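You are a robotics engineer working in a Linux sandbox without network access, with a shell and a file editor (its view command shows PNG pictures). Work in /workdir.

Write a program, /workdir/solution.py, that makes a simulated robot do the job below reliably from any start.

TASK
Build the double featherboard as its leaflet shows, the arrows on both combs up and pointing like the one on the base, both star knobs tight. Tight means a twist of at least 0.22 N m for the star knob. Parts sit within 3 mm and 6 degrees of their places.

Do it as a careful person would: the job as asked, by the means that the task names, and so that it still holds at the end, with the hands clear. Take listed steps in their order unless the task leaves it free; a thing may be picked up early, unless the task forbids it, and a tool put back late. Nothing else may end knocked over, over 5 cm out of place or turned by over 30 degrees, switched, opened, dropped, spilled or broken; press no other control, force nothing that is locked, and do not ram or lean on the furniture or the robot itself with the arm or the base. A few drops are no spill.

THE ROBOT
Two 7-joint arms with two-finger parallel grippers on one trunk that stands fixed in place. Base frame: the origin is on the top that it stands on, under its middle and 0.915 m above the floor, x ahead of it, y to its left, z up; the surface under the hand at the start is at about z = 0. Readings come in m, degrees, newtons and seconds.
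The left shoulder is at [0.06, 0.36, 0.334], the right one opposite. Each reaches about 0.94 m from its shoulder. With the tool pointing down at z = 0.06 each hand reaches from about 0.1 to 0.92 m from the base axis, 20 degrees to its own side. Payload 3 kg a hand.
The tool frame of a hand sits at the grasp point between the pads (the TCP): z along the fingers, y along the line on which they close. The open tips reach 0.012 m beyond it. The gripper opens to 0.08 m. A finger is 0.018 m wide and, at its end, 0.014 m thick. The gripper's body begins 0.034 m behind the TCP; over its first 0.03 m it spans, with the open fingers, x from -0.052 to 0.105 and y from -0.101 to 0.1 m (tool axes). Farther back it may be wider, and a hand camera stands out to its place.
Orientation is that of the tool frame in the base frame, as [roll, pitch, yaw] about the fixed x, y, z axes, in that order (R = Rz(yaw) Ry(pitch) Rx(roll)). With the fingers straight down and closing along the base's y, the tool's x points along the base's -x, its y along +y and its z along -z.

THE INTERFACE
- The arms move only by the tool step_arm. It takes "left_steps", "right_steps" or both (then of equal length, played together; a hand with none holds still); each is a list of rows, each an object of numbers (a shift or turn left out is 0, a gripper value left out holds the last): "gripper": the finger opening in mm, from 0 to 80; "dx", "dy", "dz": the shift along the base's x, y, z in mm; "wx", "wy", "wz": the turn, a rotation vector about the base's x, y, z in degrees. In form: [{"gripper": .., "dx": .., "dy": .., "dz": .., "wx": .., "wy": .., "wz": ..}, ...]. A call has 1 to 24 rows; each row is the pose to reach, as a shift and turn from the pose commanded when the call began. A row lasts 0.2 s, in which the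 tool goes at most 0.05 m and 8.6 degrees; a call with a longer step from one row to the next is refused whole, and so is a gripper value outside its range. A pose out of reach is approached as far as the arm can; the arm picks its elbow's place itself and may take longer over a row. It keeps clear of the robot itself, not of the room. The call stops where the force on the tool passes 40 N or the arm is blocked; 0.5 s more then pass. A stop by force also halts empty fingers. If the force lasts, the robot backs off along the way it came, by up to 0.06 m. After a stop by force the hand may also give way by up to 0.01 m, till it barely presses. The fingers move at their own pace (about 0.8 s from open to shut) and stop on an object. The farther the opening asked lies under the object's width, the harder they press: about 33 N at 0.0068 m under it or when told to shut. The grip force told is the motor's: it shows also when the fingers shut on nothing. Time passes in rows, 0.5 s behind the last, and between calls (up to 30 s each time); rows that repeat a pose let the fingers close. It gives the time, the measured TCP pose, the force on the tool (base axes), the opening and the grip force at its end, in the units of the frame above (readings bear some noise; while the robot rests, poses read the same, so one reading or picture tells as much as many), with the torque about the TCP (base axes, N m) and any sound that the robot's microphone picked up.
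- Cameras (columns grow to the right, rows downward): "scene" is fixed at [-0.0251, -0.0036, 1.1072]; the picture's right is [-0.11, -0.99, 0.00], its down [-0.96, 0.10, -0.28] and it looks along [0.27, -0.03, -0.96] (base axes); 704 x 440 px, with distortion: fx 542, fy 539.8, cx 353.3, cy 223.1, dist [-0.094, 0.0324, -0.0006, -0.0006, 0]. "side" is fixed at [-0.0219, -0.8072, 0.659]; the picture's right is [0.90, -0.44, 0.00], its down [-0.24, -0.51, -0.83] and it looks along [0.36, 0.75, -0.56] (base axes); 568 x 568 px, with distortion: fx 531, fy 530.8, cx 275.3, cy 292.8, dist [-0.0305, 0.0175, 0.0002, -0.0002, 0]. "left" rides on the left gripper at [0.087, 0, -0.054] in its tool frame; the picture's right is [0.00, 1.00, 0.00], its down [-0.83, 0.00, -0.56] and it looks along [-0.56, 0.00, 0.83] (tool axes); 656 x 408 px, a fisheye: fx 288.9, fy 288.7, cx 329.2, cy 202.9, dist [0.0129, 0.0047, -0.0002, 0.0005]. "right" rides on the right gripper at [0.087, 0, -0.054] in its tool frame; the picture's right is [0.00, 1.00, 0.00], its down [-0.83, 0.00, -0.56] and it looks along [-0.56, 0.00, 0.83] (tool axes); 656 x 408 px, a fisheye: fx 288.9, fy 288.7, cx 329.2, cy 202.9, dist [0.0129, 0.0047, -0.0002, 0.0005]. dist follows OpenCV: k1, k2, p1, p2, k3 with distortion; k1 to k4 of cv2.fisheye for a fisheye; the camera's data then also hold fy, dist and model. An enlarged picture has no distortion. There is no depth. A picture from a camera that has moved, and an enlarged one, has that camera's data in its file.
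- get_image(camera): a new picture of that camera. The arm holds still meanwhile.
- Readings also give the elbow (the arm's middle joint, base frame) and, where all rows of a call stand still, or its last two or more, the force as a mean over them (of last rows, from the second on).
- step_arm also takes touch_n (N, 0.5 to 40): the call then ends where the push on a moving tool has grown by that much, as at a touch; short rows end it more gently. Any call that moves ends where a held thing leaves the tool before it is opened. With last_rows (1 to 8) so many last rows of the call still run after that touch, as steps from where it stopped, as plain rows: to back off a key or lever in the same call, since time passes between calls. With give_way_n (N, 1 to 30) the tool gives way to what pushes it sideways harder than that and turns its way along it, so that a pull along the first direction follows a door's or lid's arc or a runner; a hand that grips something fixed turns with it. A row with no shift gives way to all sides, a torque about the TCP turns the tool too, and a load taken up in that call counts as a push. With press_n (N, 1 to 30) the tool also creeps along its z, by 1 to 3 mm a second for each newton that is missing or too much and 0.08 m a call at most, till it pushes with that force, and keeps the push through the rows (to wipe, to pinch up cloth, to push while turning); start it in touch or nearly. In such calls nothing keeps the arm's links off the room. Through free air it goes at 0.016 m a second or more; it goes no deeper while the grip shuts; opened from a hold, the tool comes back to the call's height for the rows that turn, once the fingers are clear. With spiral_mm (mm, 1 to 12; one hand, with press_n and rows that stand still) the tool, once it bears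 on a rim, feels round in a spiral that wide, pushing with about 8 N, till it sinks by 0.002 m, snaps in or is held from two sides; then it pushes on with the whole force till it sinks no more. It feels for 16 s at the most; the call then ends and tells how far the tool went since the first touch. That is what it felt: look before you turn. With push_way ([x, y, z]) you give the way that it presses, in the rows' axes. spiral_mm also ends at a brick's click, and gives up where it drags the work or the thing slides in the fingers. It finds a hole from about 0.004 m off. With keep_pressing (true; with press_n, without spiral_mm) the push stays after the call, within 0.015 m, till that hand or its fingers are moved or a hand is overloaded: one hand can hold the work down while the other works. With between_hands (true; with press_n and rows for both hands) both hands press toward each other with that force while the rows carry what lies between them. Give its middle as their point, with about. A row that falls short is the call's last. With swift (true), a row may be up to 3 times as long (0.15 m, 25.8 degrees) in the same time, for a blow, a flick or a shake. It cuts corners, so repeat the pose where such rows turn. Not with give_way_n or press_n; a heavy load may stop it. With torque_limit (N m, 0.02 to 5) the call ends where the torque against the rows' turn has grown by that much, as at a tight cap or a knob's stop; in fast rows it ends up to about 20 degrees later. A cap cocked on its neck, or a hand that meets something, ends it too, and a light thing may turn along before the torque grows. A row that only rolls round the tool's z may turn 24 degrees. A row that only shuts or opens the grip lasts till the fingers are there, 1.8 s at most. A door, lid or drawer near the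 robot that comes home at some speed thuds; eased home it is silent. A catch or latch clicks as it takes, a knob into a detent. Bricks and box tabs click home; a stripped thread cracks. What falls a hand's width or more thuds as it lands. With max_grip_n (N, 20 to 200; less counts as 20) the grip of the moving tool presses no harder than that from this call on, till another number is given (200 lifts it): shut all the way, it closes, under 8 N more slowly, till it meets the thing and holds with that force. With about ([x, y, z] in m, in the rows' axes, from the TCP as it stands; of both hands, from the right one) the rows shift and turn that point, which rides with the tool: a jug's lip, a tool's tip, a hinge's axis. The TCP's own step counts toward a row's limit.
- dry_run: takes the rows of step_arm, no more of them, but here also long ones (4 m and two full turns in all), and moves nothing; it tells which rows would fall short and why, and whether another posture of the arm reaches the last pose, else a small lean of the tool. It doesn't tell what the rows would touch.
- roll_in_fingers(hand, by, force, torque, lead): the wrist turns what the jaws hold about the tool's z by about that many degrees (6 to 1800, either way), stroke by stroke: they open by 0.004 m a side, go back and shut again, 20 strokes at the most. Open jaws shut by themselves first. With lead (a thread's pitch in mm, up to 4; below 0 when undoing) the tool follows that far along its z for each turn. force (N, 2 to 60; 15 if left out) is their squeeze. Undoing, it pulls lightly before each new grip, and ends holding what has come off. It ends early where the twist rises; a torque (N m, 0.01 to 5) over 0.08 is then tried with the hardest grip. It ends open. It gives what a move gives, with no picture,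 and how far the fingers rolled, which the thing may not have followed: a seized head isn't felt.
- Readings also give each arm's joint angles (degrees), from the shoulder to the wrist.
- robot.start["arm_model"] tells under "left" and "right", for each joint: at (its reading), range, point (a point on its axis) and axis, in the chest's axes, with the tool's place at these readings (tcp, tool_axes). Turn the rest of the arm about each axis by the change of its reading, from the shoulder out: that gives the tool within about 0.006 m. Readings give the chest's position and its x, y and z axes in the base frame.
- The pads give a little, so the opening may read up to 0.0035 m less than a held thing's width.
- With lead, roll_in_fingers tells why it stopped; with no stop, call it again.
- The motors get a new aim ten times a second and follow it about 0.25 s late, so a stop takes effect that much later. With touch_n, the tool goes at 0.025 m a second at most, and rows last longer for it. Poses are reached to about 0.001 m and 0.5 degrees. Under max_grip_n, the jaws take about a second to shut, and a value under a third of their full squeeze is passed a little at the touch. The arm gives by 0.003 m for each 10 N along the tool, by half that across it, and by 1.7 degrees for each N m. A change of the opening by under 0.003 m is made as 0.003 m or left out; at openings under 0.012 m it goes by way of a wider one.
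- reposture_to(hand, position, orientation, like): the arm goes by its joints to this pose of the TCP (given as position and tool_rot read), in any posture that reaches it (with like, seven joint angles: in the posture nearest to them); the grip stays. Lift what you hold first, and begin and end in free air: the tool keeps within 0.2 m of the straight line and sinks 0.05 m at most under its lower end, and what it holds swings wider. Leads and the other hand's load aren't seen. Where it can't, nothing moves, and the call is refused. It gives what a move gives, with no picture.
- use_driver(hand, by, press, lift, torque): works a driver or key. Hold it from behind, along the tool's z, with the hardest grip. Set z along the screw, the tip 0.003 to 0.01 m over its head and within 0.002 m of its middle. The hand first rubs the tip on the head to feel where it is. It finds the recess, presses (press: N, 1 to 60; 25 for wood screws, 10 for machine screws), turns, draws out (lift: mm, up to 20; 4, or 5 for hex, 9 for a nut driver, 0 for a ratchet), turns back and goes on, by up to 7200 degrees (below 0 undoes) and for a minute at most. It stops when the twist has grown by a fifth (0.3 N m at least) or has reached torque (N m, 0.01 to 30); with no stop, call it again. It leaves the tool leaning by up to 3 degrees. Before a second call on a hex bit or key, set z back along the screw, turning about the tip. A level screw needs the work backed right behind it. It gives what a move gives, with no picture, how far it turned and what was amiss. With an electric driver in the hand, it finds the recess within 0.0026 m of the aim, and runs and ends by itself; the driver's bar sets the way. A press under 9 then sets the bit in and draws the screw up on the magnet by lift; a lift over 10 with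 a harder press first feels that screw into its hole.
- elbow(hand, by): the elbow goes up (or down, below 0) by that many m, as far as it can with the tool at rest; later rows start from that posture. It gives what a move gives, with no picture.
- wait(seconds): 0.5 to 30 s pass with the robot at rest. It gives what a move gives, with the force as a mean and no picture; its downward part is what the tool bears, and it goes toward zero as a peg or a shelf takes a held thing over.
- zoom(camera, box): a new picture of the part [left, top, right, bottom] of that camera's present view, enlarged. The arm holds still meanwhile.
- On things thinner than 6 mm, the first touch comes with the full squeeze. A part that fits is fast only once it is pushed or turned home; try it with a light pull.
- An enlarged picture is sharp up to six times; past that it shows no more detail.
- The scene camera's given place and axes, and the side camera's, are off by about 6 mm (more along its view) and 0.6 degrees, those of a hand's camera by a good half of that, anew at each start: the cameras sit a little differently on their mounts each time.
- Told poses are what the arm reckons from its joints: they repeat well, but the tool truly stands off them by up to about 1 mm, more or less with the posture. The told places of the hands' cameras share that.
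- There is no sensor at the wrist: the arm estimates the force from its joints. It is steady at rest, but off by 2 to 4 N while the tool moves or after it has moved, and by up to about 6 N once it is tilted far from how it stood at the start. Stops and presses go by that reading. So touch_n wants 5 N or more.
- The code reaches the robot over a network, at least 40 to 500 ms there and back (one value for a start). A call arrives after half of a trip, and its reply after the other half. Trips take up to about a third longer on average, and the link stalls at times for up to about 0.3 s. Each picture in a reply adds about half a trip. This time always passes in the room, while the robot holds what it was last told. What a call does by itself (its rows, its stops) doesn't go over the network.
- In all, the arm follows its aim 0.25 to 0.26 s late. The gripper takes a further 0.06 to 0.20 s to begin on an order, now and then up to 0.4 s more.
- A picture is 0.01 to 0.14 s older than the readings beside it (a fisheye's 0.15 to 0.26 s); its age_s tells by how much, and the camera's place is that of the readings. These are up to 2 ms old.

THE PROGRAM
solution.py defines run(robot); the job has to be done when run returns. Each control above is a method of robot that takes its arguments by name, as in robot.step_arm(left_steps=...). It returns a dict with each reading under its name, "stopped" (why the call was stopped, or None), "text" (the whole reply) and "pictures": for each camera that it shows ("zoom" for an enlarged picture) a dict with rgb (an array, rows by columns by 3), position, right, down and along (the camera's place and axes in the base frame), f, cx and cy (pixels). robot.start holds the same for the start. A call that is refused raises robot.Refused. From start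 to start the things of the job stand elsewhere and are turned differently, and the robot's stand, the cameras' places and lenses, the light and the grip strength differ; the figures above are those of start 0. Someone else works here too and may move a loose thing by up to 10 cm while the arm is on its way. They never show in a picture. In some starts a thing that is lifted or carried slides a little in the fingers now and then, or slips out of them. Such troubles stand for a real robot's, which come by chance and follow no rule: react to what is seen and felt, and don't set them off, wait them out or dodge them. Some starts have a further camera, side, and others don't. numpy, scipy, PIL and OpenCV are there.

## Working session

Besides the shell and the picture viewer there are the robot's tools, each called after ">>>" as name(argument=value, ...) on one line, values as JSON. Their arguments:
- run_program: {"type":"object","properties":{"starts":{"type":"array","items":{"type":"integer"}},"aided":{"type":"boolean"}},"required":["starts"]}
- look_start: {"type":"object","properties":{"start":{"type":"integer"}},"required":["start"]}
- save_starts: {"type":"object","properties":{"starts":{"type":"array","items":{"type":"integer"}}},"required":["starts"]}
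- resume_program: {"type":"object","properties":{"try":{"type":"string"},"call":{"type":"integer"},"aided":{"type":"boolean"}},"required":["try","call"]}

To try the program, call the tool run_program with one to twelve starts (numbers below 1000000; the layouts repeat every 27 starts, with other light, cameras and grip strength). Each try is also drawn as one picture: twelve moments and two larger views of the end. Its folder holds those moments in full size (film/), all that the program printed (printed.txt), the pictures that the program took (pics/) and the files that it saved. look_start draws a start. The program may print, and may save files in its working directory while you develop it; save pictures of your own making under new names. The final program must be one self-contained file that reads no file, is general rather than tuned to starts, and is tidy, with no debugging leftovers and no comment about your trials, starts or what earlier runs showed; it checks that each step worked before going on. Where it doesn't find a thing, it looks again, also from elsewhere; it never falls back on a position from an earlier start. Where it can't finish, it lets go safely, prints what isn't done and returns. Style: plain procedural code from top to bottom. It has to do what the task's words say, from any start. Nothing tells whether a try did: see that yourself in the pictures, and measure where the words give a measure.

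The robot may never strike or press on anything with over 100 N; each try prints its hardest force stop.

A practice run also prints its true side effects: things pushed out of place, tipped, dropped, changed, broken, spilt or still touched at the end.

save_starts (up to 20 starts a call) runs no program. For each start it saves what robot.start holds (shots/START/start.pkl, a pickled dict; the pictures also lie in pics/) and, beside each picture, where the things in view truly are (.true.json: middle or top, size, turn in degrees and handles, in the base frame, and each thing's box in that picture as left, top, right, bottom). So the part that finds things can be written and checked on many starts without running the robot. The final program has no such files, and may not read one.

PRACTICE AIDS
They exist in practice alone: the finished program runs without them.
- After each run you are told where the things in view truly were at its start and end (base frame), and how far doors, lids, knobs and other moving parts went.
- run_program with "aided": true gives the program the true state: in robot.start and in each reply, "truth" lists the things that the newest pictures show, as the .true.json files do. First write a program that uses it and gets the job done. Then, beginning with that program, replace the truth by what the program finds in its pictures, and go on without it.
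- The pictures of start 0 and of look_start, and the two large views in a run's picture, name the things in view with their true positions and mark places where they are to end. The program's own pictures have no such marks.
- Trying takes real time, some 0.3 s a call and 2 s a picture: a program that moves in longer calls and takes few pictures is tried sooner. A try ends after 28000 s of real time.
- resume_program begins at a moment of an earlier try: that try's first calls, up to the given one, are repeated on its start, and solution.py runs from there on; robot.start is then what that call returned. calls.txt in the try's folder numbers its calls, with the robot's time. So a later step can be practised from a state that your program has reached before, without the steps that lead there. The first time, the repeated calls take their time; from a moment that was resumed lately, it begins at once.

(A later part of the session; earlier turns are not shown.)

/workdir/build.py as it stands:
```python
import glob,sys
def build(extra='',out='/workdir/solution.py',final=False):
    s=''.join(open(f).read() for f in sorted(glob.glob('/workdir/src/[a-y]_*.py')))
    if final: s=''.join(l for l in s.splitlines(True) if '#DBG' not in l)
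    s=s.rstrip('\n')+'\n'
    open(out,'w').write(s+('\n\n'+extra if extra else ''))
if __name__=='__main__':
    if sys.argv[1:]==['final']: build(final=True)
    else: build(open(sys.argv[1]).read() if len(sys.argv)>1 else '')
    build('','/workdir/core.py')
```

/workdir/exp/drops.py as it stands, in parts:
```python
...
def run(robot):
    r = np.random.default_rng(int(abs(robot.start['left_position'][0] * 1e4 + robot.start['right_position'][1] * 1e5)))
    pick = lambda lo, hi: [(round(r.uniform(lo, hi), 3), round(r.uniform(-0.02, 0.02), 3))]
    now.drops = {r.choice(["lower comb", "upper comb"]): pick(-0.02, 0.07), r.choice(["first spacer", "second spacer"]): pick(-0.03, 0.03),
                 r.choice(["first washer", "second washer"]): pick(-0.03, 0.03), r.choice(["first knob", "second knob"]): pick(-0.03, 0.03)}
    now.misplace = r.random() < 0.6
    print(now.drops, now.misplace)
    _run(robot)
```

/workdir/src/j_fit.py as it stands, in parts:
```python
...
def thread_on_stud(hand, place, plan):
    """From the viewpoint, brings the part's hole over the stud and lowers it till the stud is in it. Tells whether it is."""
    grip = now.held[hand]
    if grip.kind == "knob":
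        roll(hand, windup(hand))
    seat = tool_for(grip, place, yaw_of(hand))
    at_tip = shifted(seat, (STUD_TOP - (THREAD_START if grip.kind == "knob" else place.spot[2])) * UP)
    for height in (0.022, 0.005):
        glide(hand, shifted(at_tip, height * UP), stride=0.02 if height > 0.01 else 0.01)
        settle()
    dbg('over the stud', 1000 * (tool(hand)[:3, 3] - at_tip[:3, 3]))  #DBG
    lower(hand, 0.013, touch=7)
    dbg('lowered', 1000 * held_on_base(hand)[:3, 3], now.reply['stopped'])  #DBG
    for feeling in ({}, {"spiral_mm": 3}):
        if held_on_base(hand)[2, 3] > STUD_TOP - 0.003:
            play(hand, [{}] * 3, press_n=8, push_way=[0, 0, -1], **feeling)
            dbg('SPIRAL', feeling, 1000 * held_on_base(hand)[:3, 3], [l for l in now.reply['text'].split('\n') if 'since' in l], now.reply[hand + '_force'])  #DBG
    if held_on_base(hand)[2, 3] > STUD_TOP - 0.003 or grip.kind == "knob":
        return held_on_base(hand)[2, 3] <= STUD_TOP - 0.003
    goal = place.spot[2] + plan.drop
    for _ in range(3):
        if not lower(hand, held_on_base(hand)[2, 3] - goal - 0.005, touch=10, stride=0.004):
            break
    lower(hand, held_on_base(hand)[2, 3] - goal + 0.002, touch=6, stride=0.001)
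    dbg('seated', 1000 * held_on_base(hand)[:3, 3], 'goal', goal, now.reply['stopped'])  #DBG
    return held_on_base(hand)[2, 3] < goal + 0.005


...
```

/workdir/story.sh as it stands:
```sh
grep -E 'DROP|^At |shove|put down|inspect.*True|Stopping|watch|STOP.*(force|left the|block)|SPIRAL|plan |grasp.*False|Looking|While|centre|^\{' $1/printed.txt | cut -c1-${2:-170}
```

>>> run_program(starts=[59,61,63,66])

```text
start 59: the program ran to its end; ended at 1144 s after 578 calls; force stops 2, the hardest at 41 N; side effects: none; picture: runs/034_start59/film.png
truly, at the start (base frame, m): maple featherboard comb middle [0.235, 0.284, 0.027], turned -90.0 degrees; aluminium spacer middle [0.455, -0.032, 0.022], turned 143.0 degrees; brass washer middle [0.22, -0.185, 0.021], turned 180.0 degrees; maple featherboard comb middle [0.365, 0.284, 0.027], turned -90.0 degrees; aluminium spacer middle [0.313, -0.287, 0.022], turned 113.0 degrees; brass washer middle [0.31, -0.185, 0.021], turned 180.0 degrees; star knob middle [0.393, -0.298, 0.024], turned 76.0 degrees; star knob middle [0.446, -0.088, 0.024], turned -107.0 degrees; trivet leaflet middle [0.581, -0.15, 0.133], turned -90.0 degrees; ear defenders middle [0.53, -0.466, 0.041], turned -90.0 degrees; fixings box latch middle [0.414, -0.641, 0.141], turned to 0.0 degrees (shut 0.0, open 100.0); featherboard leaflet middle [0.581, 0.29, 0.133], turned -90.0 degrees; blue kit board middle [0.31, 0.05, 0.01], turned -90.0 degrees; steel bench weight middle [0.27, -0.591, 0.101], turned -90.0 degrees; featherboard base middle [0.237, 0.05, 0.051], turned -90.0 degrees; hinge middle [0.48, -0.695, 0.093], turned -90.0 degrees
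truly, at the end (base frame, m): maple featherboard comb middle [0.275, 0.05, 0.035], turned -90.0 degrees; aluminium spacer middle [0.26, 0.005, 0.052], turned 100.0 degrees; brass washer middle [0.261, 0.095, 0.077], turned -20.0 degrees; maple featherboard comb middle [0.274, 0.049, 0.069], turned -90.0 degrees; aluminium spacer middle [0.26, 0.095, 0.052], turned -171.0 degrees; brass washer middle [0.26, 0.005, 0.077], turned -36.0 degrees; star knob middle [0.261, 0.095, 0.09], turned 113.0 degrees; star knob middle [0.261, 0.005, 0.09], turned 167.0 degrees; fixings box latch middle [0.414, -0.641, 0.141], turned to 0.0 degrees (shut 0.0, open 100.0); ear defenders middle [0.53, -0.466, 0.041], turned -90.0 degrees; featherboard leaflet middle [0.581, 0.29, 0.133], turned -90.0 degrees; steel bench weight middle [0.27, -0.591, 0.101], turned -90.0 degrees; dowel box lid middle [0.27, -0.591, 0.068], turned -96.0 degrees; hinge middle [0.48, -0.695, 0.093], turned -90.0 degrees; dowel box middle [0.27, -0.591, 0.03], turned -96.0 degrees; trivet leaflet middle [0.581, -0.15, 0.133], turned -90.0 degrees
truly, parts that move: fixings box latch turns from 0 (shut) to 100 (open) degrees: 0 at the start, 0 to 0 on the way, 0 at the end
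along as the tool got
[918] base left 0.53 at [0.2604 0.0505 0.0122] moved [0.0414 0.1239 0.2072] yaw -0.2
[918] inspect left second knob 0.57 True off [-0.1 -0.1  6.4] tilt 0.1 yaw -6.1
[923] base left 0.59 at [0.2606 0.0506 0.0122] moved [ 0.2009  0.1142 -0.0042] yaw -0.2
[923] inspect left second knob 0.57 True off [-0.  -0.2  6.3] tilt 0.1 yaw 53.7
[938] stroke left -7 -186 snug False to go 6.3 opening 0.0355 twist 0.15 [-3.9, 3.9, 15.5]
[951] stroke left -7 -187 snug False to go 5.7 opening 0.0355 twist 0.01 [-4.2, 2.9, 15.7]
[965] stroke left -7 -187 snug False to go 5.1 opening 0.0355 twist 0.19 [-2.5, 5.5, 15.1]
[978] stroke left -7 -188 snug False to go 4.4 opening 0.0355 twist 0.1 [-1.1, 0.6, 11.2]
[992] stroke left -8 -188 snug False to go 3.8 opening 0.0355 twist 0.07 [-1.0, 4.5, 15.3]
[1006] stroke left -8 -188 snug False to go 3.2 opening 0.0355 twist 0.1 [-4.8, 3.9, 16.3]
[1019] stroke left -8 -188 snug False to go 2.6 opening 0.0355 twist 0.16 [-0.5, 4.5, 15.3]
[1032] stroke left -8 -188 snug False to go 1.9 opening 0.0355 twist 0.12 [0.3, 5.2, 16.8]
[1048] stroke left -8 -188 snug False to go 1.3 opening 0.0355 twist 0.0 [-0.5, 4.2, 16.3]
[1062] stroke left -8 -188 snug False to go 0.7 opening 0.0355 twist 0.15 [3.1, 5.3, 15.1]
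[1076] stroke left -8 -188 snug False to go 0.1 opening 0.0355 twist 0.11 [7.0, 4.9, 12.4]
[1086] STOP step_arm stopped in row 6 (left hand): the torque grew by the amount asked; the commanded pose is now the measured one
[1086] stroke left -8 -31 snug True to go -0.6 opening 0.0355 twist -0.15 [-5.4, 1.9, 2.8]
[1102] wring True [33 26 49 57 51 53] [355 355 356 356 356 361 364] idle 0.06 force [0.1, 5.0, 13.7] 20.9
[1108] base left 0.55 at [0.2604 0.0507 0.0123] moved [-0.2179  0.1395  0.0759] yaw 0.1
[1108] inspect left second knob 0.52 True off [ 0.0266 -0.1527 -0.6392] tilt 0.1 yaw 22.3
[1108] watch 0.68 [-1.1 -0.3 -0.6] tilt 0.5 yaw -0.1
[1114] base left 0.52 at [0.2606 0.0499 0.0119] moved [ 0.2 -0.8 -0.4] yaw -0.5
[1114] inspect left first knob 0.52 True off [ 0.1788  0.5373 -0.4652] tilt 0.2 yaw 20.2
[1130] wring True [36 38 54 39] [355 356 359 361 362] idle 0.12 force [-0.7, 1.5, 12.2] 19.9
[1137] base left 0.50 at [0.2606 0.0501 0.0121] moved [0.0153 0.1706 0.1751] yaw -0.3
[1137] inspect left first knob 0.50 True off [ 0.0694  0.4349 -0.4814] tilt 0.1 yaw 17.6
[1137] watch 0.68 [-1.3  0.4 -0.5] tilt 0.5 yaw 0.1
[1144] crept [0.2 0.4 0.6] [0.1 0.3 0.5] 73
The featherboard is built and both knobs are tight.

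start 61: the program ran to its end; ended at 1052 s after 665 calls; force stops 0; side effects: none; picture: runs/034_start61/film.png
truly, at the start (base frame, m): maple featherboard comb middle [0.285, 0.334, 0.027], turned -90.0 degrees; aluminium spacer middle [0.319, -0.016, 0.022], turned 31.0 degrees; brass washer middle [0.27, -0.135, 0.021], turned 180.0 degrees; maple featherboard comb middle [0.415, 0.334, 0.027], turned -90.0 degrees; aluminium spacer middle [0.325, 0.229, 0.022], turned 37.0 degrees; brass washer middle [0.36, -0.135, 0.021], turned 180.0 degrees; star knob middle [0.239, -0.27, 0.024], turned -1.0 degrees; star knob middle [0.433, 0.012, 0.024], turned 38.0 degrees; featherboard leaflet middle [0.638, 0.361, 0.133], turned -91.0 degrees; trivet leaflet middle [0.631, -0.1, 0.133], turned -90.0 degrees; ear defenders middle [0.58, -0.416, 0.041], turned -90.0 degrees
truly, at the end (base frame, m): maple featherboard comb middle [0.324, 0.103, 0.035], turned -92.0 degrees; aluminium spacer middle [0.308, 0.058, 0.052], turned 73.0 degrees; brass washer middle [0.311, 0.148, 0.077], turned 98.0 degrees; maple featherboard comb middle [0.323, 0.102, 0.069], turned -92.0 degrees; aluminium spacer middle [0.311, 0.148, 0.052], turned -12.0 degrees; brass washer middle [0.308, 0.058, 0.077], turned -152.0 degrees; star knob middle [0.308, 0.058, 0.09], turned 108.0 degrees; star knob middle [0.311, 0.148, 0.09], turned -156.0 degrees; fixings box latch middle [0.464, -0.591, 0.141], turned to 0.0 degrees (shut 0.0, open 100.0); steel bench weight middle [0.32, -0.541, 0.101], turned -90.0 degrees; dowel box lid middle [0.32, -0.541, 0.068], turned -96.0 degrees; ear defenders middle [0.58, -0.416, 0.041], turned -90.0 degrees; featherboard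 leaflet middle [0.638, 0.361, 0.133], turned -91.0 degrees; dowel box middle [0.32, -0.541, 0.03], turned -96.0 degrees; fixings box lid middle [0.53, -0.741, 0.15], turned -90.0 degrees; clear fixings box middle [0.525, -0.74, 0.111], turned -90.0 degrees
truly, parts that move: fixings box latch turns from 0 (shut) to 100 (open) degrees: 0 at the start, 0 to 0 on the way, 0 at the end
ol got
[855] base right 0.48 at [0.3093 0.1029 0.0117] moved [-0.3163  0.2166 -0.0972] yaw -1.5
[855] inspect right second knob 0.61 True off [-0.1  0.1  7.3] tilt 0.1 yaw 23.3
[859] base right 0.62 at [0.3092 0.1031 0.0118] moved [-0.0978  0.2121  0.1262] yaw -1.4
[859] inspect right second knob 0.60 True off [-0.1  0.1  7.2] tilt 0.1 yaw 23.2
[873] stroke right -158 22 snug False to go 7.2 opening 0.0356 twist 0.02 [1.7, -4.8, 12.7]
[885] stroke right -159 21 snug False to go 6.6 opening 0.0356 twist -0.07 [0.9, -3.0, 11.8]
[898] stroke right -159 21 snug False to go 6.0 opening 0.0356 twist -0.01 [0.8, -3.1, 9.7]
[910] stroke right -160 20 snug False to go 5.3 opening 0.0356 twist 0.06 [2.1, -2.2, 8.5]
[922] stroke right -160 20 snug False to go 4.7 opening 0.0356 twist -0.02 [1.2, 0.0, 7.4]
[935] stroke right -160 19 snug False to go 4.1 opening 0.0356 twist -0.05 [0.6, -0.6, 9.7]
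[947] stroke right -161 19 snug False to go 3.4 opening 0.0354 twist -0.06 [1.6, 1.6, 7.8]
[959] stroke right -161 18 snug False to go 2.8 opening 0.0354 twist -0.03 [0.1, -1.0, 8.3]
[971] stroke right -162 18 snug False to go 2.2 opening 0.0356 twist 0.01 [0.9, -3.3, 8.2]
[984] stroke right -163 17 snug False to go 1.6 opening 0.0354 twist -0.06 [1.0, 0.6, 7.2]
[996] stroke right -163 17 snug False to go 0.9 opening 0.0354 twist -0.11 [1.6, -5.0, 11.9]
[1005] STOP step_arm stopped in row 6 (right hand): the torque grew by the amount asked; the commanded pose is now the measured one
[1005] stroke right -163 -187 snug True to go 0.3 opening 0.036 twist -0.04 [-0.4, -1.2, 2.8]
[1015] wring True [56 50] [358 362 366] idle -0.12 force [0.0, -4.4, 8.5] 20.1
[1022] base right 0.60 at [0.3099 0.1035 0.0118] moved [ 0.6763  0.4057 -0.0201] yaw -1.3
[1022] inspect right second knob 0.66 True off [-0.0619  0.1625  0.1305] tilt 0.1 yaw -4.3
[1022] watch 0.72 [-1.1  0.2  0. ] tilt 0.4 yaw -0.3
[1026] base right 0.58 at [0.3096 0.1033 0.0122] moved [-0.2803 -0.2543  0.3362] yaw -2.0
[1026] inspect right first knob 0.60 True off [ 0.0438  0.4286 -0.1663] tilt 0.1 yaw 21.4
[1041] wring True [14 33 31 41] [358 358 362 364 368] idle 0.01 force [-1.8, -7.3, 15.5] 21.4
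[1048] base right 0.55 at [0.3095 0.1034 0.0121] moved [-0.0686  0.0882 -0.0766] yaw -2.1
[1048] inspect right first knob 0.59 True off [ 0.0715  0.3504 -0.0849] tilt 0.1 yaw 20.5
[1048] watch 0.73 [-1.1  0.5 -0. ] tilt 0.4 yaw 0.3
[1052] crept [0.2 0.5 1.2] [0.1  0.21 0.6 ] 80
The featherboard is built and both knobs are tight.

start 63: the program ran to its end; ended at 929 s after 563 calls; force stops 0; side effects: none; picture: runs/034_start63/film.png
truly, at the start (base frame, m): maple featherboard comb middle [0.235, 0.334, 0.027], turned -90.0 degrees; aluminium spacer middle [0.419, 0.208, 0.022], turned 130.0 degrees; brass washer middle [0.22, -0.135, 0.021], turned 180.0 degrees; maple featherboard comb middle [0.365, 0.334, 0.027], turned -90.0 degrees; aluminium spacer middle [0.162, 0.237, 0.022], turned 18.0 degrees; brass washer middle [0.31, -0.135, 0.021], turned 180.0 degrees; star knob middle [0.349, -0.274, 0.024], turned -2.0 degrees; star knob middle [0.37, -0.157, 0.024], turned -123.0 degrees; trivet leaflet middle [0.581, -0.1, 0.133], turned -90.0 degrees; featherboard leaflet middle [0.581, 0.34, 0.133], turned -90.0 degrees; ear defenders middle [0.53, -0.416, 0.041], turned -90.0 degrees; blue kit board middle [0.31, 0.1, 0.01], turned -90.0 degrees
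truly, at the end (base frame, m): maple featherboard comb middle [0.276, 0.1, 0.035], turned -90.0 degrees; aluminium spacer middle [0.26, 0.055, 0.052], turned -170.0 degrees; brass washer middle [0.261, 0.145, 0.077], turned -31.0 degrees; maple featherboard comb middle [0.275, 0.099, 0.069], turned -91.0 degrees; aluminium spacer middle [0.261, 0.145, 0.052], turned -103.0 degrees; brass washer middle [0.26, 0.055, 0.077], turned 153.0 degrees; star knob middle [0.261, 0.145, 0.09], turned 87.0 degrees; star knob middle [0.261, 0.055, 0.09], turned 81.0 degrees; fixings box latch middle [0.414, -0.591, 0.141], turned to 0.0 degrees (shut 0.0, open 100.0); steel bench weight middle [0.27, -0.541, 0.101], turned -90.0 degrees; featherboard leaflet middle [0.581, 0.34, 0.133], turned -90.0 degrees; ear defenders middle [0.53, -0.416, 0.041], turned -90.0 degrees; dowel box lid middle [0.27, -0.541, 0.068], turned -96.0 degrees; hinge middle [0.48, -0.645, 0.093], turned -90.0 degrees; fixings box lid middle [0.48, -0.741, 0.15], turned -90.0 degrees; dowel box middle [0.27, -0.541, 0.03], turned -96.0 degrees
truly, parts that move: fixings box latch turns from 0 (shut) to 100 (open) degrees: 0 at the start, 0 to 0 on the way, 0 at the end
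ot
[734] base right 0.38 at [0.26   0.1004 0.012 ] moved [-0.15    0.3133  0.0434] yaw 0.0
[734] inspect right second knob 0.58 True off [ 0.  -0.   6.5] tilt 0.2 yaw 23.9
[738] base right 0.55 at [0.2601 0.1004 0.0119] moved [ 0.047   0.0259 -0.0474] yaw 0.2
[738] inspect right second knob 0.59 True off [ 0.1 -0.1  6.6] tilt 0.2 yaw 23.8
[752] stroke right -156 24 snug False to go 6.6 opening 0.0357 twist 0.21 [-2.0, -5.0, 12.1]
[764] stroke right -156 24 snug False to go 5.9 opening 0.0357 twist 0.12 [3.7, -2.2, 8.9]
[775] stroke right -157 23 snug False to go 5.3 opening 0.0357 twist -0.02 [1.3, -3.6, 10.9]
[787] stroke right -157 23 snug False to go 4.7 opening 0.0357 twist 0.06 [0.4, -1.6, 9.7]
[800] stroke right -157 23 snug False to go 4.1 opening 0.0357 twist 0.01 [5.5, -0.5, 8.6]
[812] stroke right -157 23 snug False to go 3.4 opening 0.0357 twist 0.12 [3.8, -2.7, 9.3]
[824] stroke right -157 23 snug False to go 2.8 opening 0.0357 twist 0.19 [0.5, -4.6, 11.1]
[836] stroke right -158 22 snug False to go 2.2 opening 0.0357 twist 0.11 [2.2, -2.5, 7.1]
[848] stroke right -158 22 snug False to go 1.6 opening 0.0357 twist 0.21 [1.5, 0.7, 10.9]
[860] stroke right -158 22 snug False to go 0.9 opening 0.0357 twist 0.15 [6.5, 2.1, 9.0]
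[874] stroke right -159 22 snug False to go 0.3 opening 0.0357 twist 0.09 [6.2, 1.7, 8.5]
[882] STOP step_arm stopped in row 6 (right hand): the torque grew by the amount asked; the commanded pose is now the measured one
[882] stroke right -159 -183 snug True to go -0.3 opening 0.0357 twist -0.14 [2.2, 0.0, -0.2]
[892] wring True [24 34 32] [353 357 360 364] idle 0.04 force [3.4, -4.7, 10.6] 21.6
[898] base right 0.49 at [0.2603 0.1003 0.012 ] moved [ 0.2027 -0.0989  0.0425] yaw -0.0
[898] inspect right second knob 0.63 True off [ 0.0543  0.028  -0.3975] tilt 0.0 yaw -3.3
[898] watch 0.64 [-0.4796 -0.3568 -0.268 ] tilt 0.3 yaw -0.7
[902] base right 0.53 at [0.2604 0.0999 0.012 ] moved [ 0.1242 -0.4443  0.0546] yaw -0.8
[902] inspect right first knob 0.60 True off [ 0.1004  0.4992 -0.3955] tilt 0.0 yaw -6.6
[917] wring True [39 47 41 53] [357 357 360 364 367] idle 0.01 force [-1.0, -3.6, 10.3] 22.3
[924] base right 0.55 at [0.2604 0.1001 0.012 ] moved [-0.0242  0.1985 -0.0465] yaw -0.4
[924] inspect right first knob 0.63 True off [-0.1164  0.2765 -0.5552] tilt 0.1 yaw -8.3
[924] watch 0.66 [-0.5927 -0.0321 -0.366 ] tilt 0.1 yaw -0.6
[929] crept [0.2 0.5 0.9] [0.1 0.3 0.5] 69
The featherboard is built and both knobs are tight.

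start 66: the program ran to its end; ended at 963 s after 588 calls; force stops 0; side effects: none; picture: runs/034_start66/film.png
truly, at the start (base frame, m): maple featherboard comb middle [0.285, 0.334, 0.027], turned -90.0 degrees; aluminium spacer middle [0.306, -0.054, 0.022], turned 155.0 degrees; brass washer middle [0.27, -0.135, 0.021], turned 180.0 degrees; maple featherboard comb middle [0.415, 0.334, 0.027], turned -90.0 degrees; aluminium spacer middle [0.215, 0.165, 0.022], turned -5.0 degrees; brass washer middle [0.36, -0.135, 0.021], turned 180.0 degrees; star knob middle [0.394, -0.003, 0.024], turned 92.0 degrees; star knob middle [0.298, -0.294, 0.012], turned -100.0 degrees; trivet leaflet middle [0.631, -0.1, 0.133], turned -90.0 degrees; featherboard leaflet middle [0.634, 0.34, 0.133], turned -90.0 degrees; blue kit board middle [0.36, 0.1, 0.01], turned -90.0 degrees; featherboard base middle [0.287, 0.1, 0.051], turned -90.0 degrees
truly, at the end (base frame, m): maple featherboard comb middle [0.327, 0.098, 0.035], turned -91.0 degrees; aluminium spacer middle [0.313, 0.143, 0.052], turned 46.0 degrees; brass washer middle [0.313, 0.143, 0.077], turned -161.0 degrees; maple featherboard comb middle [0.325, 0.098, 0.069], turned -92.0 degrees; aluminium spacer middle [0.311, 0.053, 0.052], turned -7.0 degrees; brass washer middle [0.312, 0.054, 0.077], turned -9.0 degrees; star knob middle [0.313, 0.143, 0.09], turned -44.0 degrees; star knob middle [0.311, 0.053, 0.09], turned -73.0 degrees; fixings box latch middle [0.464, -0.591, 0.141], turned to 0.0 degrees (shut 0.0, open 100.0); steel bench weight middle [0.32, -0.541, 0.101], turned -90.0 degrees; dowel box lid middle [0.32, -0.541, 0.068], turned -96.0 degrees; ear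 defenders middle [0.58, -0.416, 0.041], turned -90.0 degrees; featherboard leaflet middle [0.634, 0.34, 0.133], turned -90.0 degrees; dowel box middle [0.32, -0.541, 0.03], turned -96.0 degrees; fixings box lid middle [0.53, -0.741, 0.15], turned -90.0 degrees; clear fixings box middle [0.524, -0.74, 0.111], turned -90.0 degrees
truly, parts that move: fixings box latch turns from 0 (shut) to 100 (open) degrees: 0 at the start, 0 to 0 on the way, 0 at the end

[765] base right 0.37 at [0.3115 0.0985 0.0119] moved [ 0.1153 -0.2448 -0.0904] yaw -1.6
[765] inspect right second knob 0.61 True off [-0.1  0.1  6.9] tilt 0.3 yaw 21.1
[770] base right 0.51 at [0.3114 0.0986 0.012 ] moved [-0.1257  0.0671  0.0911] yaw -1.7
[770] inspect right second knob 0.61 True off [-0.2  0.2  6.8] tilt 0.3 yaw 21.3
[783] stroke right -160 19 snug False to go 6.8 opening 0.0355 twist 0.02 [-1.7, -3.2, 11.0]
[795] stroke right -161 19 snug False to go 6.2 opening 0.0355 twist 0.02 [-0.9, -4.6, 10.7]
[807] stroke right -161 19 snug False to go 5.5 opening 0.0355 twist 0.14 [2.4, -6.8, 11.6]
[819] stroke right -161 19 snug False to go 4.9 opening 0.0355 twist 0.26 [3.7, -1.3, 7.1]
[831] stroke right -162 18 snug False to go 4.3 opening 0.0355 twist 0.05 [0.1, -3.5, 10.3]
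[844] stroke right -162 18 snug False to go 3.7 opening 0.0355 twist -0.12 [1.7, -4.2, 10.1]
[856] stroke right -162 18 snug False to go 3.0 opening 0.0355 twist -0.13 [4.1, -0.3, 8.1]
[868] stroke right -162 18 snug False to go 2.4 opening 0.0355 twist 0.07 [2.6, -0.5, 9.1]
[880] stroke right -162 18 snug False to go 1.8 opening 0.0355 twist -0.11 [3.6, -1.6, 7.7]
[892] stroke right -162 17 snug False to go 1.2 opening 0.0355 twist 0.18 [3.0, -2.7, 9.0]
[905] stroke right -163 17 snug False to go 0.5 opening 0.0355 twist 0.08 [2.4, -3.3, 8.1]
[913] STOP step_arm stopped in row 7 (right hand): the torque grew by the amount asked; the commanded pose is now the measured one
[913] stroke right -163 -189 snug True to go -0.1 opening 0.0359 twist -0.08 [0.3, 0.1, -0.2]
[926] wring True [ 0 34 41 35 31 28] [359 359 359 359 363 363 367] idle 0.05 force [1.0, -1.5, 8.6] 21.5
[933] base right 0.52 at [0.3115 0.0985 0.0119] moved [ 0.0986 -0.0363 -0.0797] yaw -1.2
[933] inspect right second knob 0.55 True off [-0.2407  0.359  -0.1142] tilt 0.2 yaw 46.9
[933] watch 0.68 [-1.6  0.9  0.1] tilt 0.1 yaw -0.5
[938] base right 0.55 at [0.3119 0.0984 0.0121] moved [ 0.4032 -0.1724  0.2086] yaw -1.6
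[938] inspect right first knob 0.61 True off [-0.0226  0.432  -0.1973] tilt 0.3 yaw 19.2
[951] wring True [27 24 34] [359 359 363 367] idle 0.05 force [2.2, -3.1, 9.7] 20.9
[958] base right 0.55 at [0.3121 0.0985 0.0121] moved [ 0.1507  0.1133 -0.0356] yaw -1.6
[958] inspect right first knob 0.58 True off [-0.1259  0.418  -0.1739] tilt 0.3 yaw 18.7
[958] watch 0.67 [-1.6  1.  -0.1] tilt 0.3 yaw -0.5
[962] crept [0.2 0.6 0.8] [0.1 0.2 0.5] 75
The featherboard is built and both knobs are tight.
```

```bash
cd /workdir; for s in 59 61 63 66; do echo == $s; sh story.sh runs/034_start$s 200 | grep -v "^\[[0-9]*\] plan" ; grep -n FORCED runs/034_start$s/printed.txt; done
```

```text
== 59
[99] centre [-0.1  0.6 16.1] 0.3001338482464241
[106] inspect right lower comb 0.69 True off [0.3 0.5 3.6] tilt 11.9 yaw 0.0
[165] inspect left first spacer 0.68 True off [-0.2373 -0.0985 -0.0942] tilt 0.2 yaw -0.0
[214] inspect right second spacer 0.60 True off [0.3354 0.1713 0.2063] tilt 0.2 yaw -0.0
[242] STOP step_arm stopped in row 4 (left hand): the held thing left the tool; the commanded pose is now the measured one
At the upper comb: a comb slipped out of the left hand
[354] centre [ 1.2 -0.4 50.2] -0.3586430889675841
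[360] inspect right upper comb 0.70 True off [-0.7 -0.5  1.7] tilt 9.0 yaw -0.1
[406] SPIRAL {} [-0.2 44.9 76. ] [] [-0.3, -0.2, 1.5]
[408] STOP step_arm stopped in row 3 (left hand): the force on the tool passed its limit at 41 N (the readings are from after the stop); the commanded pose is now the mea
[408] SPIRAL {'spiral_mm': 3} [ 0.1 44.9 68.6] ['the left tool went since the first touch: [-0.0003, 0.0, -0.0001]'] [-4.3, 4.5, 10.2]
[410] STOP step_arm stopped in row 2 (left hand): the force on the tool passed its limit at 41 N (the readings are from after the stop); the commanded pose is now the mea
[415] inspect left first washer 0.74 True off [0.5 0.2 0.8] tilt 8.6 yaw -0.0
[458] inspect left second washer 0.74 True off [0.1 0.4 2.1] tilt 10.6 yaw -0.0
[510] inspect left first knob 0.62 True off [0.  0.3 6.8] tilt 0.1 yaw 46.4
[517] inspect left first knob 0.61 True off [-0.1  0.3  6.5] tilt 0.1 yaw 46.3
[700] inspect left first knob 0.59 True off [-0.0025  0.199  -0.3036] tilt 0.1 yaw 16.9
[700] watch 0.72 [ 1.3  0.8 -0.3] tilt 0.5 yaw -0.8
[714] inspect right first knob 0.57 True off [-0.1418  0.1071 -0.24  ] tilt 0.1 yaw 16.8
[762] centre [-1.3 -0.1 49.7] 0.0961862492484206
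[774] inspect left first knob 0.50 True off [-0.0327  0.2612 -0.2443] tilt 0.1 yaw 16.1
[817] inspect left first knob 0.51 True off [ 0.0499  0.3431 -0.4041] tilt 0.1 yaw 19.8
[817] watch 0.71 [-1.2  0.3 -0.5] tilt 0.4 yaw 0.0
At the second knob: the right hand got no proper hold of a knob
[918] inspect left second knob 0.57 True off [-0.1 -0.1  6.4] tilt 0.1 yaw -6.1
[923] inspect left second knob 0.57 True off [-0.  -0.2  6.3] tilt 0.1 yaw 53.7
[1108] inspect left second knob 0.52 True off [ 0.0266 -0.1527 -0.6392] tilt 0.1 yaw 22.3
[1108] watch 0.68 [-1.1 -0.3 -0.6] tilt 0.5 yaw -0.1
[1114] inspect left first knob 0.52 True off [ 0.1788  0.5373 -0.4652] tilt 0.2 yaw 20.2
[1137] inspect left first knob 0.50 True off [ 0.0694  0.4349 -0.4814] tilt 0.1 yaw 17.6
[1137] watch 0.68 [-1.3  0.4 -0.5] tilt 0.5 yaw 0.1
116:[700] FORCED true up; comb_off 0.001520404227448957
== 61
[53] STOP step_arm stopped in row 4 (right hand): the held thing left the tool; the commanded pose is now the measured one
At the lower comb: a comb slipped out of the right hand
[114] centre [ 1.  -0.  15.9] 0.014032990387833365
[120] centre [ 0.2  0.3 16. ] 0.09537173229089604
[125] inspect right lower comb 0.80 True off [ 0.0016  0.5352 -0.0346] tilt 0.3 yaw 0.0
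[164] inspect right first spacer 0.72 True off [-0.5397  0.0732  0.3766] tilt 0.1 yaw -0.0
[204] inspect right second spacer 0.67 True off [0.5131 0.1043 0.0126] tilt 0.2 yaw 0.0
[275] centre [ 2.2 -0.2 49.8] -0.3685039672290376
[280] inspect right upper comb 0.79 True off [ 0.5453 -0.2071  0.417 ] tilt 4.1 yaw -0.1
[306] STOP reposture_to stopped (left hand): the held thing left the tool; the commanded pose is now the measured one
At the first washer: a washer slipped out of the left hand
[365] inspect right first washer 0.78 True off [0.5 0.2 1. ] tilt 3.8 yaw 0.0
[410] inspect left second washer 0.73 True off [0.9 0.8 0.5] tilt 4.6 yaw -0.0
[460] inspect left first knob 0.58 True off [0.4 0.5 6.2] tilt 0.5 yaw -4.1
[465] inspect left first knob 0.56 True off [0.4 0.5 6.2] tilt 0.4 yaw -4.2
[635] inspect left first knob 0.61 True off [0.3824 0.5166 0.5259] tilt 0.5 yaw 48.3
[638] inspect left first knob 0.58 True off [0.3602 0.4916 0.6307] tilt 0.5 yaw 48.2
[695] inspect left first knob 0.53 True off [ 0.3392  0.4686 -0.5348] tilt 0.5 yaw 20.2
[695] watch 0.62 [ 2.5  1.1 -0.5] tilt 0.9 yaw -0.1
[699] inspect left first knob 0.53 True off [ 0.2909  0.4922 -0.6804] tilt 0.5 yaw 20.0
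[734] centre [-0.8  0.1 49.5] 0.8536912187111394
[743] inspect left first knob 0.53 True off [ 0.3136  0.5348 -0.3319] tilt 0.4 yaw 19.4
[780] inspect left first knob 0.46 True off [ 0.3638  0.511  -0.6927] tilt 0.5 yaw 22.4
[784] inspect left first knob 0.49 True off [ 0.342   0.5745 -0.6426] tilt 0.5 yaw 22.3
[806] inspect left first knob 0.48 True off [ 0.4  0.5 -0.7] tilt 0.5 yaw 21.2
[806] watch 0.64 [-0.9  0.6 -0.6] tilt 0.6 yaw 0.2
[855] inspect right second knob 0.61 True off [-0.1  0.1  7.3] tilt 0.1 yaw 23.3
[859] inspect right second knob 0.60 True off [-0.1  0.1  7.2] tilt 0.1 yaw 23.2
[1022] inspect right second knob 0.66 True off [-0.0619  0.1625  0.1305] tilt 0.1 yaw -4.3
[1022] watch 0.72 [-1.1  0.2  0. ] tilt 0.4 yaw -0.3
[1026] inspect right first knob 0.60 True off [ 0.0438  0.4286 -0.1663] tilt 0.1 yaw 21.4
[1048] inspect right first knob 0.59 True off [ 0.0715  0.3504 -0.0849] tilt 0.1 yaw 20.5
[1048] watch 0.73 [-1.1  0.5 -0. ] tilt 0.4 yaw 0.3
135:[695] FORCED true up; comb_off 0.0027158784304291512
== 63
[88] centre [ 0.4  0.8 15.8] -0.21608134204527543
[93] inspect right lower comb 0.76 True off [0.8 1.2 2. ] tilt 9.1 yaw 0.2
[139] inspect right first spacer 0.58 True off [0.656  0.1002 0.0309] tilt 0.2 yaw 0.0
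[183] inspect left second spacer 0.55 True off [ 0.2656 -0.2756  0.0559] tilt 0.2 yaw 0.0
[257] centre [ 1.5  0.3 50. ] -0.5679778972930385
[262] inspect right upper comb 0.73 True off [-0.5  0.1  1. ] tilt 7.9 yaw -0.1
[306] inspect left first washer 0.77 True off [0.8 0.4 1.2] tilt 7.1 yaw -0.0
[345] inspect right second washer 0.74 True off [0.6 0.1 0.8] tilt 6.0 yaw 0.0
[390] inspect right first knob 0.50 True off [-0.   0.3  6.4] tilt 0.1 yaw 24.4
[394] inspect right first knob 0.53 True off [-0.1  0.1  6.5] tilt 0.1 yaw 24.2
[567] inspect right first knob 0.61 True off [-0.2863  0.1006 -0.2526] tilt 0.0 yaw 46.9
[571] inspect right first knob 0.56 True off [-0.1834  0.2414 -0.437 ] tilt 0.1 yaw 47.0
[596] inspect right first knob 0.56 True off [-0.165   0.1973 -0.4268] tilt 0.1 yaw 44.6
[596] watch 0.69 [ 1.1  0.3 -0.2] tilt 0.1 yaw -1.2
[600] inspect right first knob 0.58 True off [-0.1803  0.228  -0.4868] tilt 0.1 yaw 44.6
[635] centre [-1.   0.1 50. ] -0.3564588915535022
[645] inspect right first knob 0.56 True off [-0.0598  0.2151 -0.248 ] tilt 0.1 yaw 44.1
[683] inspect right first knob 0.63 True off [-0.1388  0.2718 -0.4842] tilt 0.1 yaw -7.2
[683] watch 0.69 [-0.6021 -0.064  -0.2426] tilt 0.1 yaw -0.6
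[734] inspect right second knob 0.58 True off [ 0.  -0.   6.5] tilt 0.2 yaw 23.9
[738] inspect right second knob 0.59 True off [ 0.1 -0.1  6.6] tilt 0.2 yaw 23.8
[898] inspect right second knob 0.63 True off [ 0.0543  0.028  -0.3975] tilt 0.0 yaw -3.3
[898] watch 0.64 [-0.4796 -0.3568 -0.268 ] tilt 0.3 yaw -0.7
[902] inspect right first knob 0.60 True off [ 0.1004  0.4992 -0.3955] tilt 0.0 yaw -6.6
[924] inspect right first knob 0.63 True off [-0.1164  0.2765 -0.5552] tilt 0.1 yaw -8.3
[924] watch 0.66 [-0.5927 -0.0321 -0.366 ] tilt 0.1 yaw -0.6
113:[596] FORCED true up; comb_off 0.0011163125136782602
== 66
[80] centre [ 0.4 -0.3 16.3] 0.0874325964238992
[85] inspect right lower comb 0.77 True off [0.2 1.  2.3] tilt 10.8 yaw 0.0
[127] inspect right first spacer 0.67 True off [ 0.007  -0.2541  0.1935] tilt 0.3 yaw 0.0
[164] inspect right second spacer 0.58 True off [0.1197 0.0919 0.0992] tilt 0.0 yaw 0.0
[235] SPIRAL {} [ 1.4  0.7 78.7] [] [2.2, 0.6, 7.0]
[239] SPIRAL {'spiral_mm': 3} [ 1.4 -1.  50.1] ['the right tool went since the first touch: [-0.0004, -0.001, -0.0284]'] [0.7, -0.2, 0.8]
[242] centre [ 0.9  0.1 50.5] -0.3793530464371173
[247] inspect right upper comb 0.75 True off [-1.1 -0.2  2.4] tilt 10.6 yaw 0.0
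[290] inspect left first washer 0.76 True off [-0.1  0.3  2.2] tilt 10.1 yaw -0.1
[328] SPIRAL {} [  0.4 -44.4  73.2] [] [0.3, 0.5, -1.1]
[334] inspect left second washer 0.75 True off [0.3 0.6 2.3] tilt 10.0 yaw -0.0
[387] inspect left first knob 0.62 True off [-0.1  0.6  6.6] tilt 0.1 yaw -7.0
[392] inspect left first knob 0.55 True off [-0.   0.8  6.7] tilt 0.1 yaw -6.4
[563] inspect left first knob 0.48 True off [-0.0718  0.6406 -0.5504] tilt 0.1 yaw 23.5
[567] inspect left first knob 0.48 True off [ 0.0365  0.6837 -0.2395] tilt 0.1 yaw 23.7
[593] inspect left first knob 0.50 True off [-0.1045  0.5374 -0.1765] tilt 0.1 yaw 18.6
[593] watch 0.64 [ 0.9  0.9 -0.1] tilt 0.4 yaw -1.3
[597] inspect left first knob 0.51 True off [-0.1303  0.3543 -0.4296] tilt 0.2 yaw 18.3
[632] centre [-1.8  0.7 50. ] -0.7199800387881882
[636] centre [-1.2  1.5 49.9] -0.2814568964854833
[645] inspect left first knob 0.50 True off [0.2 0.8 0.1] tilt 0.3 yaw 16.1
[677] inspect left first knob 0.51 True off [-0.0375  0.6375 -0.3129] tilt 0.1 yaw 19.2
[677] watch 0.64 [-1.4  1.2 -0.2] tilt 0.3 yaw -0.4
At the second knob: the right hand got no proper hold of a knob
[765] inspect right second knob 0.61 True off [-0.1  0.1  6.9] tilt 0.3 yaw 21.1
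[770] inspect right second knob 0.61 True off [-0.2  0.2  6.8] tilt 0.3 yaw 21.3
[933] inspect right second knob 0.55 True off [-0.2407  0.359  -0.1142] tilt 0.2 yaw 46.9
[933] watch 0.68 [-1.6  0.9  0.1] tilt 0.1 yaw -0.5
[938] inspect right first knob 0.61 True off [-0.0226  0.432  -0.1973] tilt 0.3 yaw 19.2
[958] inspect right first knob 0.58 True off [-0.1259  0.418  -0.1739] tilt 0.3 yaw 18.7
[958] watch 0.67 [-1.6  1.  -0.1] tilt 0.3 yaw -0.5
119:[593] FORCED true up; comb_off 0.0013043558750607527
```

```bash
cd /workdir; grep -n -B8 -A8 "SPIRAL {} \[-0.2 44.9" runs/034_start59/printed.txt | cut -c1-260; grep -n -B3 -A8 "SPIRAL {} \[  0.4 -44.4" runs/034_start66/printed.txt | cut -c1-260; for s in 59 66; do grep -n -B6 -A4 "no proper hold" runs/034_start$s/printed.txt | cut -c1-260; done; awk '$0 ~ / 40[0-9]\.| 41[0-2]\./' runs/034_start59/calls.txt | cut -c1-400 | head -20
```

```text
61-[360] plan left washer plan_fitting lean 0 yaw -165 cost 18 273
62-[373] hover left washer 0.80 then 0.79 colour True at [ 0.2212 -0.1837  0.021 ] moved [ 0.9  0.6 -0.1] tilt 0
63-[386] grasp left washer True opening 0.0226 off [ 0.1466 -0.4933  0.216 ]
64-[394] base left 0.51 at [0.2599 0.0504 0.012 ] moved [ 0.4031 -0.5006 -0.2974] yaw 0.0
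65-[394] held left washer 0.24 0.65 shift [-0.9  0.6 -0.7] turn [ 0.9  0.5 -0. ]
66-[394] fitting left yaw 0 drop 0.006 cost 114
67-[402] over the stud [ 0.2 -0.1  5.5]
68-[405] lowered [ 0.  45.  78.2] stopped in row 7 (left hand): the force on the tool changed by as much as was asked; the commanded pose now lies on the row's line, as far along as the tool got
69:[406] SPIRAL {} [-0.2 44.9 76. ] [] [-0.3, -0.2, 1.5]
70-[408] STOP step_arm stopped in row 3 (left hand): the force on the tool passed its limit at 41 N (the readings are from after the stop); the commanded pose is now the mea
71-[408] SPIRAL {'spiral_mm': 3} [ 0.1 44.9 68.6] ['the left tool went since the first touch: [-0.0003, 0.0, -0.0001]'] [-4.3, 4.5, 10.2]
72-[410] STOP step_arm stopped in row 2 (left hand): the force on the tool passed its limit at 41 N (the readings are from after the stop); the commanded pose is now the mea
73-[410] seated [ 0.2 44.8 68.6] goal 0.07 stopped in row 2 (left hand): the force on the tool passed its limit at 41 N (the readings are from after the stop); the commanded pose is now the measured one
74-[415] base left 0.55 at [0.26   0.0501 0.0121] moved [ 0.1285 -0.2309  0.0506] yaw -0.3
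75-[415] inspect left first washer 0.74 True off [0.5 0.2 0.8] tilt 8.6 yaw -0.0
76-[415] plan left washer plan_fitting lean 0 yaw 0 cost 21 232
77-[422] hover left washer 0.69 then 0.69 colour True at [ 0.3093 -0.1848  0.021 ] moved [-1.2 -0.8 -0.1] tilt 0
76-[320] fitting left yaw 0 drop 0.006 cost 69
77-[325] over the stud [0.5 0.3 4.3]
78-[327] lowered [  0.3 -45.   77.7] stopped in row 6 (left hand): the force on the tool changed by as much as was asked; the commanded pose now lies on the row's line, as far along as the tool got
79:[328] SPIRAL {} [  0.4 -44.4  73.2] [] [0.3, 0.5, -1.1]
80-[330] seated [  0.1 -44.4  68.4] goal 0.07 None
81-[334] base left 0.34 at [0.31   0.0984 0.0121] moved [-0.2807  0.0884  0.033 ] yaw -0.4
82-[334] inspect left second washer 0.75 True off [0.3 0.6 2.3] tilt 10.0 yaw -0.0
83-[334] plan left knob plan_fitting lean 1 yaw -71 cost 103 283
84-[344] hover left knob 0.58 then 0.51 colour True at [ 0.2969 -0.2957  0.012 ] moved [-1.5 -0.1  0.3] tilt 0
85-[355] grasp left knob True opening 0.0351 off [0.0709 0.1979 0.4413]
86-[364] base left 0.31 at [0.3102 0.0985 0.012 ] moved [ 0.1981  0.1758 -0.0319] yaw -0.4
87-[364] held left knob 0.43 0.51 shift [0.8 0.1 0.4] turn [-0.4  2.1  0. ]
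130-[817] base left 0.50 at [0.2603 0.0498 0.012 ] moved [-0.001  -0.4013 -0.0862] yaw -0.5
131-[817] inspect left first knob 0.51 True off [ 0.0499  0.3431 -0.4041] tilt 0.1 yaw 19.8
132-[817] watch 0.71 [-1.2  0.3 -0.5] tilt 0.4 yaw 0.0
133-[817] plan right knob plan_fitting lean 1 yaw -14 cost 0 92
134-[825] hover right knob 0.47 then 0.47 colour True at [ 0.3935 -0.2983  0.024 ] moved [-0.7 -1.   0.2] tilt 0
135-[836] grasp right knob True opening 0.0 off [ 0.0747 -0.1965  0.4086]
136:At the second knob: the right hand got no proper hold of a knob
137-[848] scan right [ 0.3942 -0.2972  0.012 ] [('base', [237, 50, 28], 0, 0.48), ('knob', [316, -276, 24], 0, 0.79)]
138-[848] plan left knob plan_fitting lean 0 yaw -73 cost 0 204
139-[871] hover left knob 0.49 then 0.49 colour True at [ 0.3155 -0.2751  0.024 ] moved [-0.2  0.8  0.1] tilt 0
140-[883] grasp left knob True opening 0.0354 off [ 0.2018  0.0777 -0.4845]
136-[677] base left 0.36 at [0.3118 0.0966 0.0121] moved [ 0.9 -0.4  0. ] yaw -1.9
137-[677] inspect left first knob 0.51 True off [-0.0375  0.6375 -0.3129] tilt 0.1 yaw 19.2
138-[677] watch 0.64 [-1.4  1.2 -0.2] tilt 0.3 yaw -0.4
139-[677] plan right knob plan_fitting lean 1 yaw 2 cost 0 68
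140-[687] hover right knob 0.58 then 0.57 colour True at [ 0.3939 -0.0024  0.024 ] moved [-2.   1.7  0.2] tilt 0
141-[698] grasp right knob True opening 0.0 off [-0.4933  0.0099 -0.0866]
142:At the second knob: the right hand got no proper hold of a knob
143-[707] scan right [ 0.3959 -0.0041  0.012 ] [('base', [290, 99, 28], 0, 0.48), ('knob', [433, 43, 23], 3, 0.84)]
144-[721] base right 0.57 at [0.3124 0.0981 0.0119] moved [-0.7 -0.   0. ] yaw -1.6
145-[721] inspect right second knob 0.07 False off [ 0.1 -0.2  4.5] tilt 0.1 yaw 1.7
146-[721] on top right [('base', [289, 99, 28], 0, 0.48), ('knob', [433, 43, 23], 3, 0.84)]
206 401.1 s step_arm
207 402.5 s wait
208 404.6 s step_arm
209 406.1 s step_arm
210 408.1 s step_arm
211 409.6 s step_arm
212 411.9 s step_arm
```

```bash
cd /workdir; python3 - <<'EOF'
p='src/j_fit.py'; s=open(p).read()
s=s.replace('''for feeling in ({}, {"spiral_mm": 3}):''','''for feeling in ({}, {}, {"spiral_mm": 3}):''')
open(p,'w').write(s)
p='exp/drops.py'; s=open(p).read()
s=s.replace("now.misplace = r.random() < 0.6","now.misplace = False")
open(p,'w').write(s)
EOF
python3 build.py exp/drops.py
```

```text
(no output)
```

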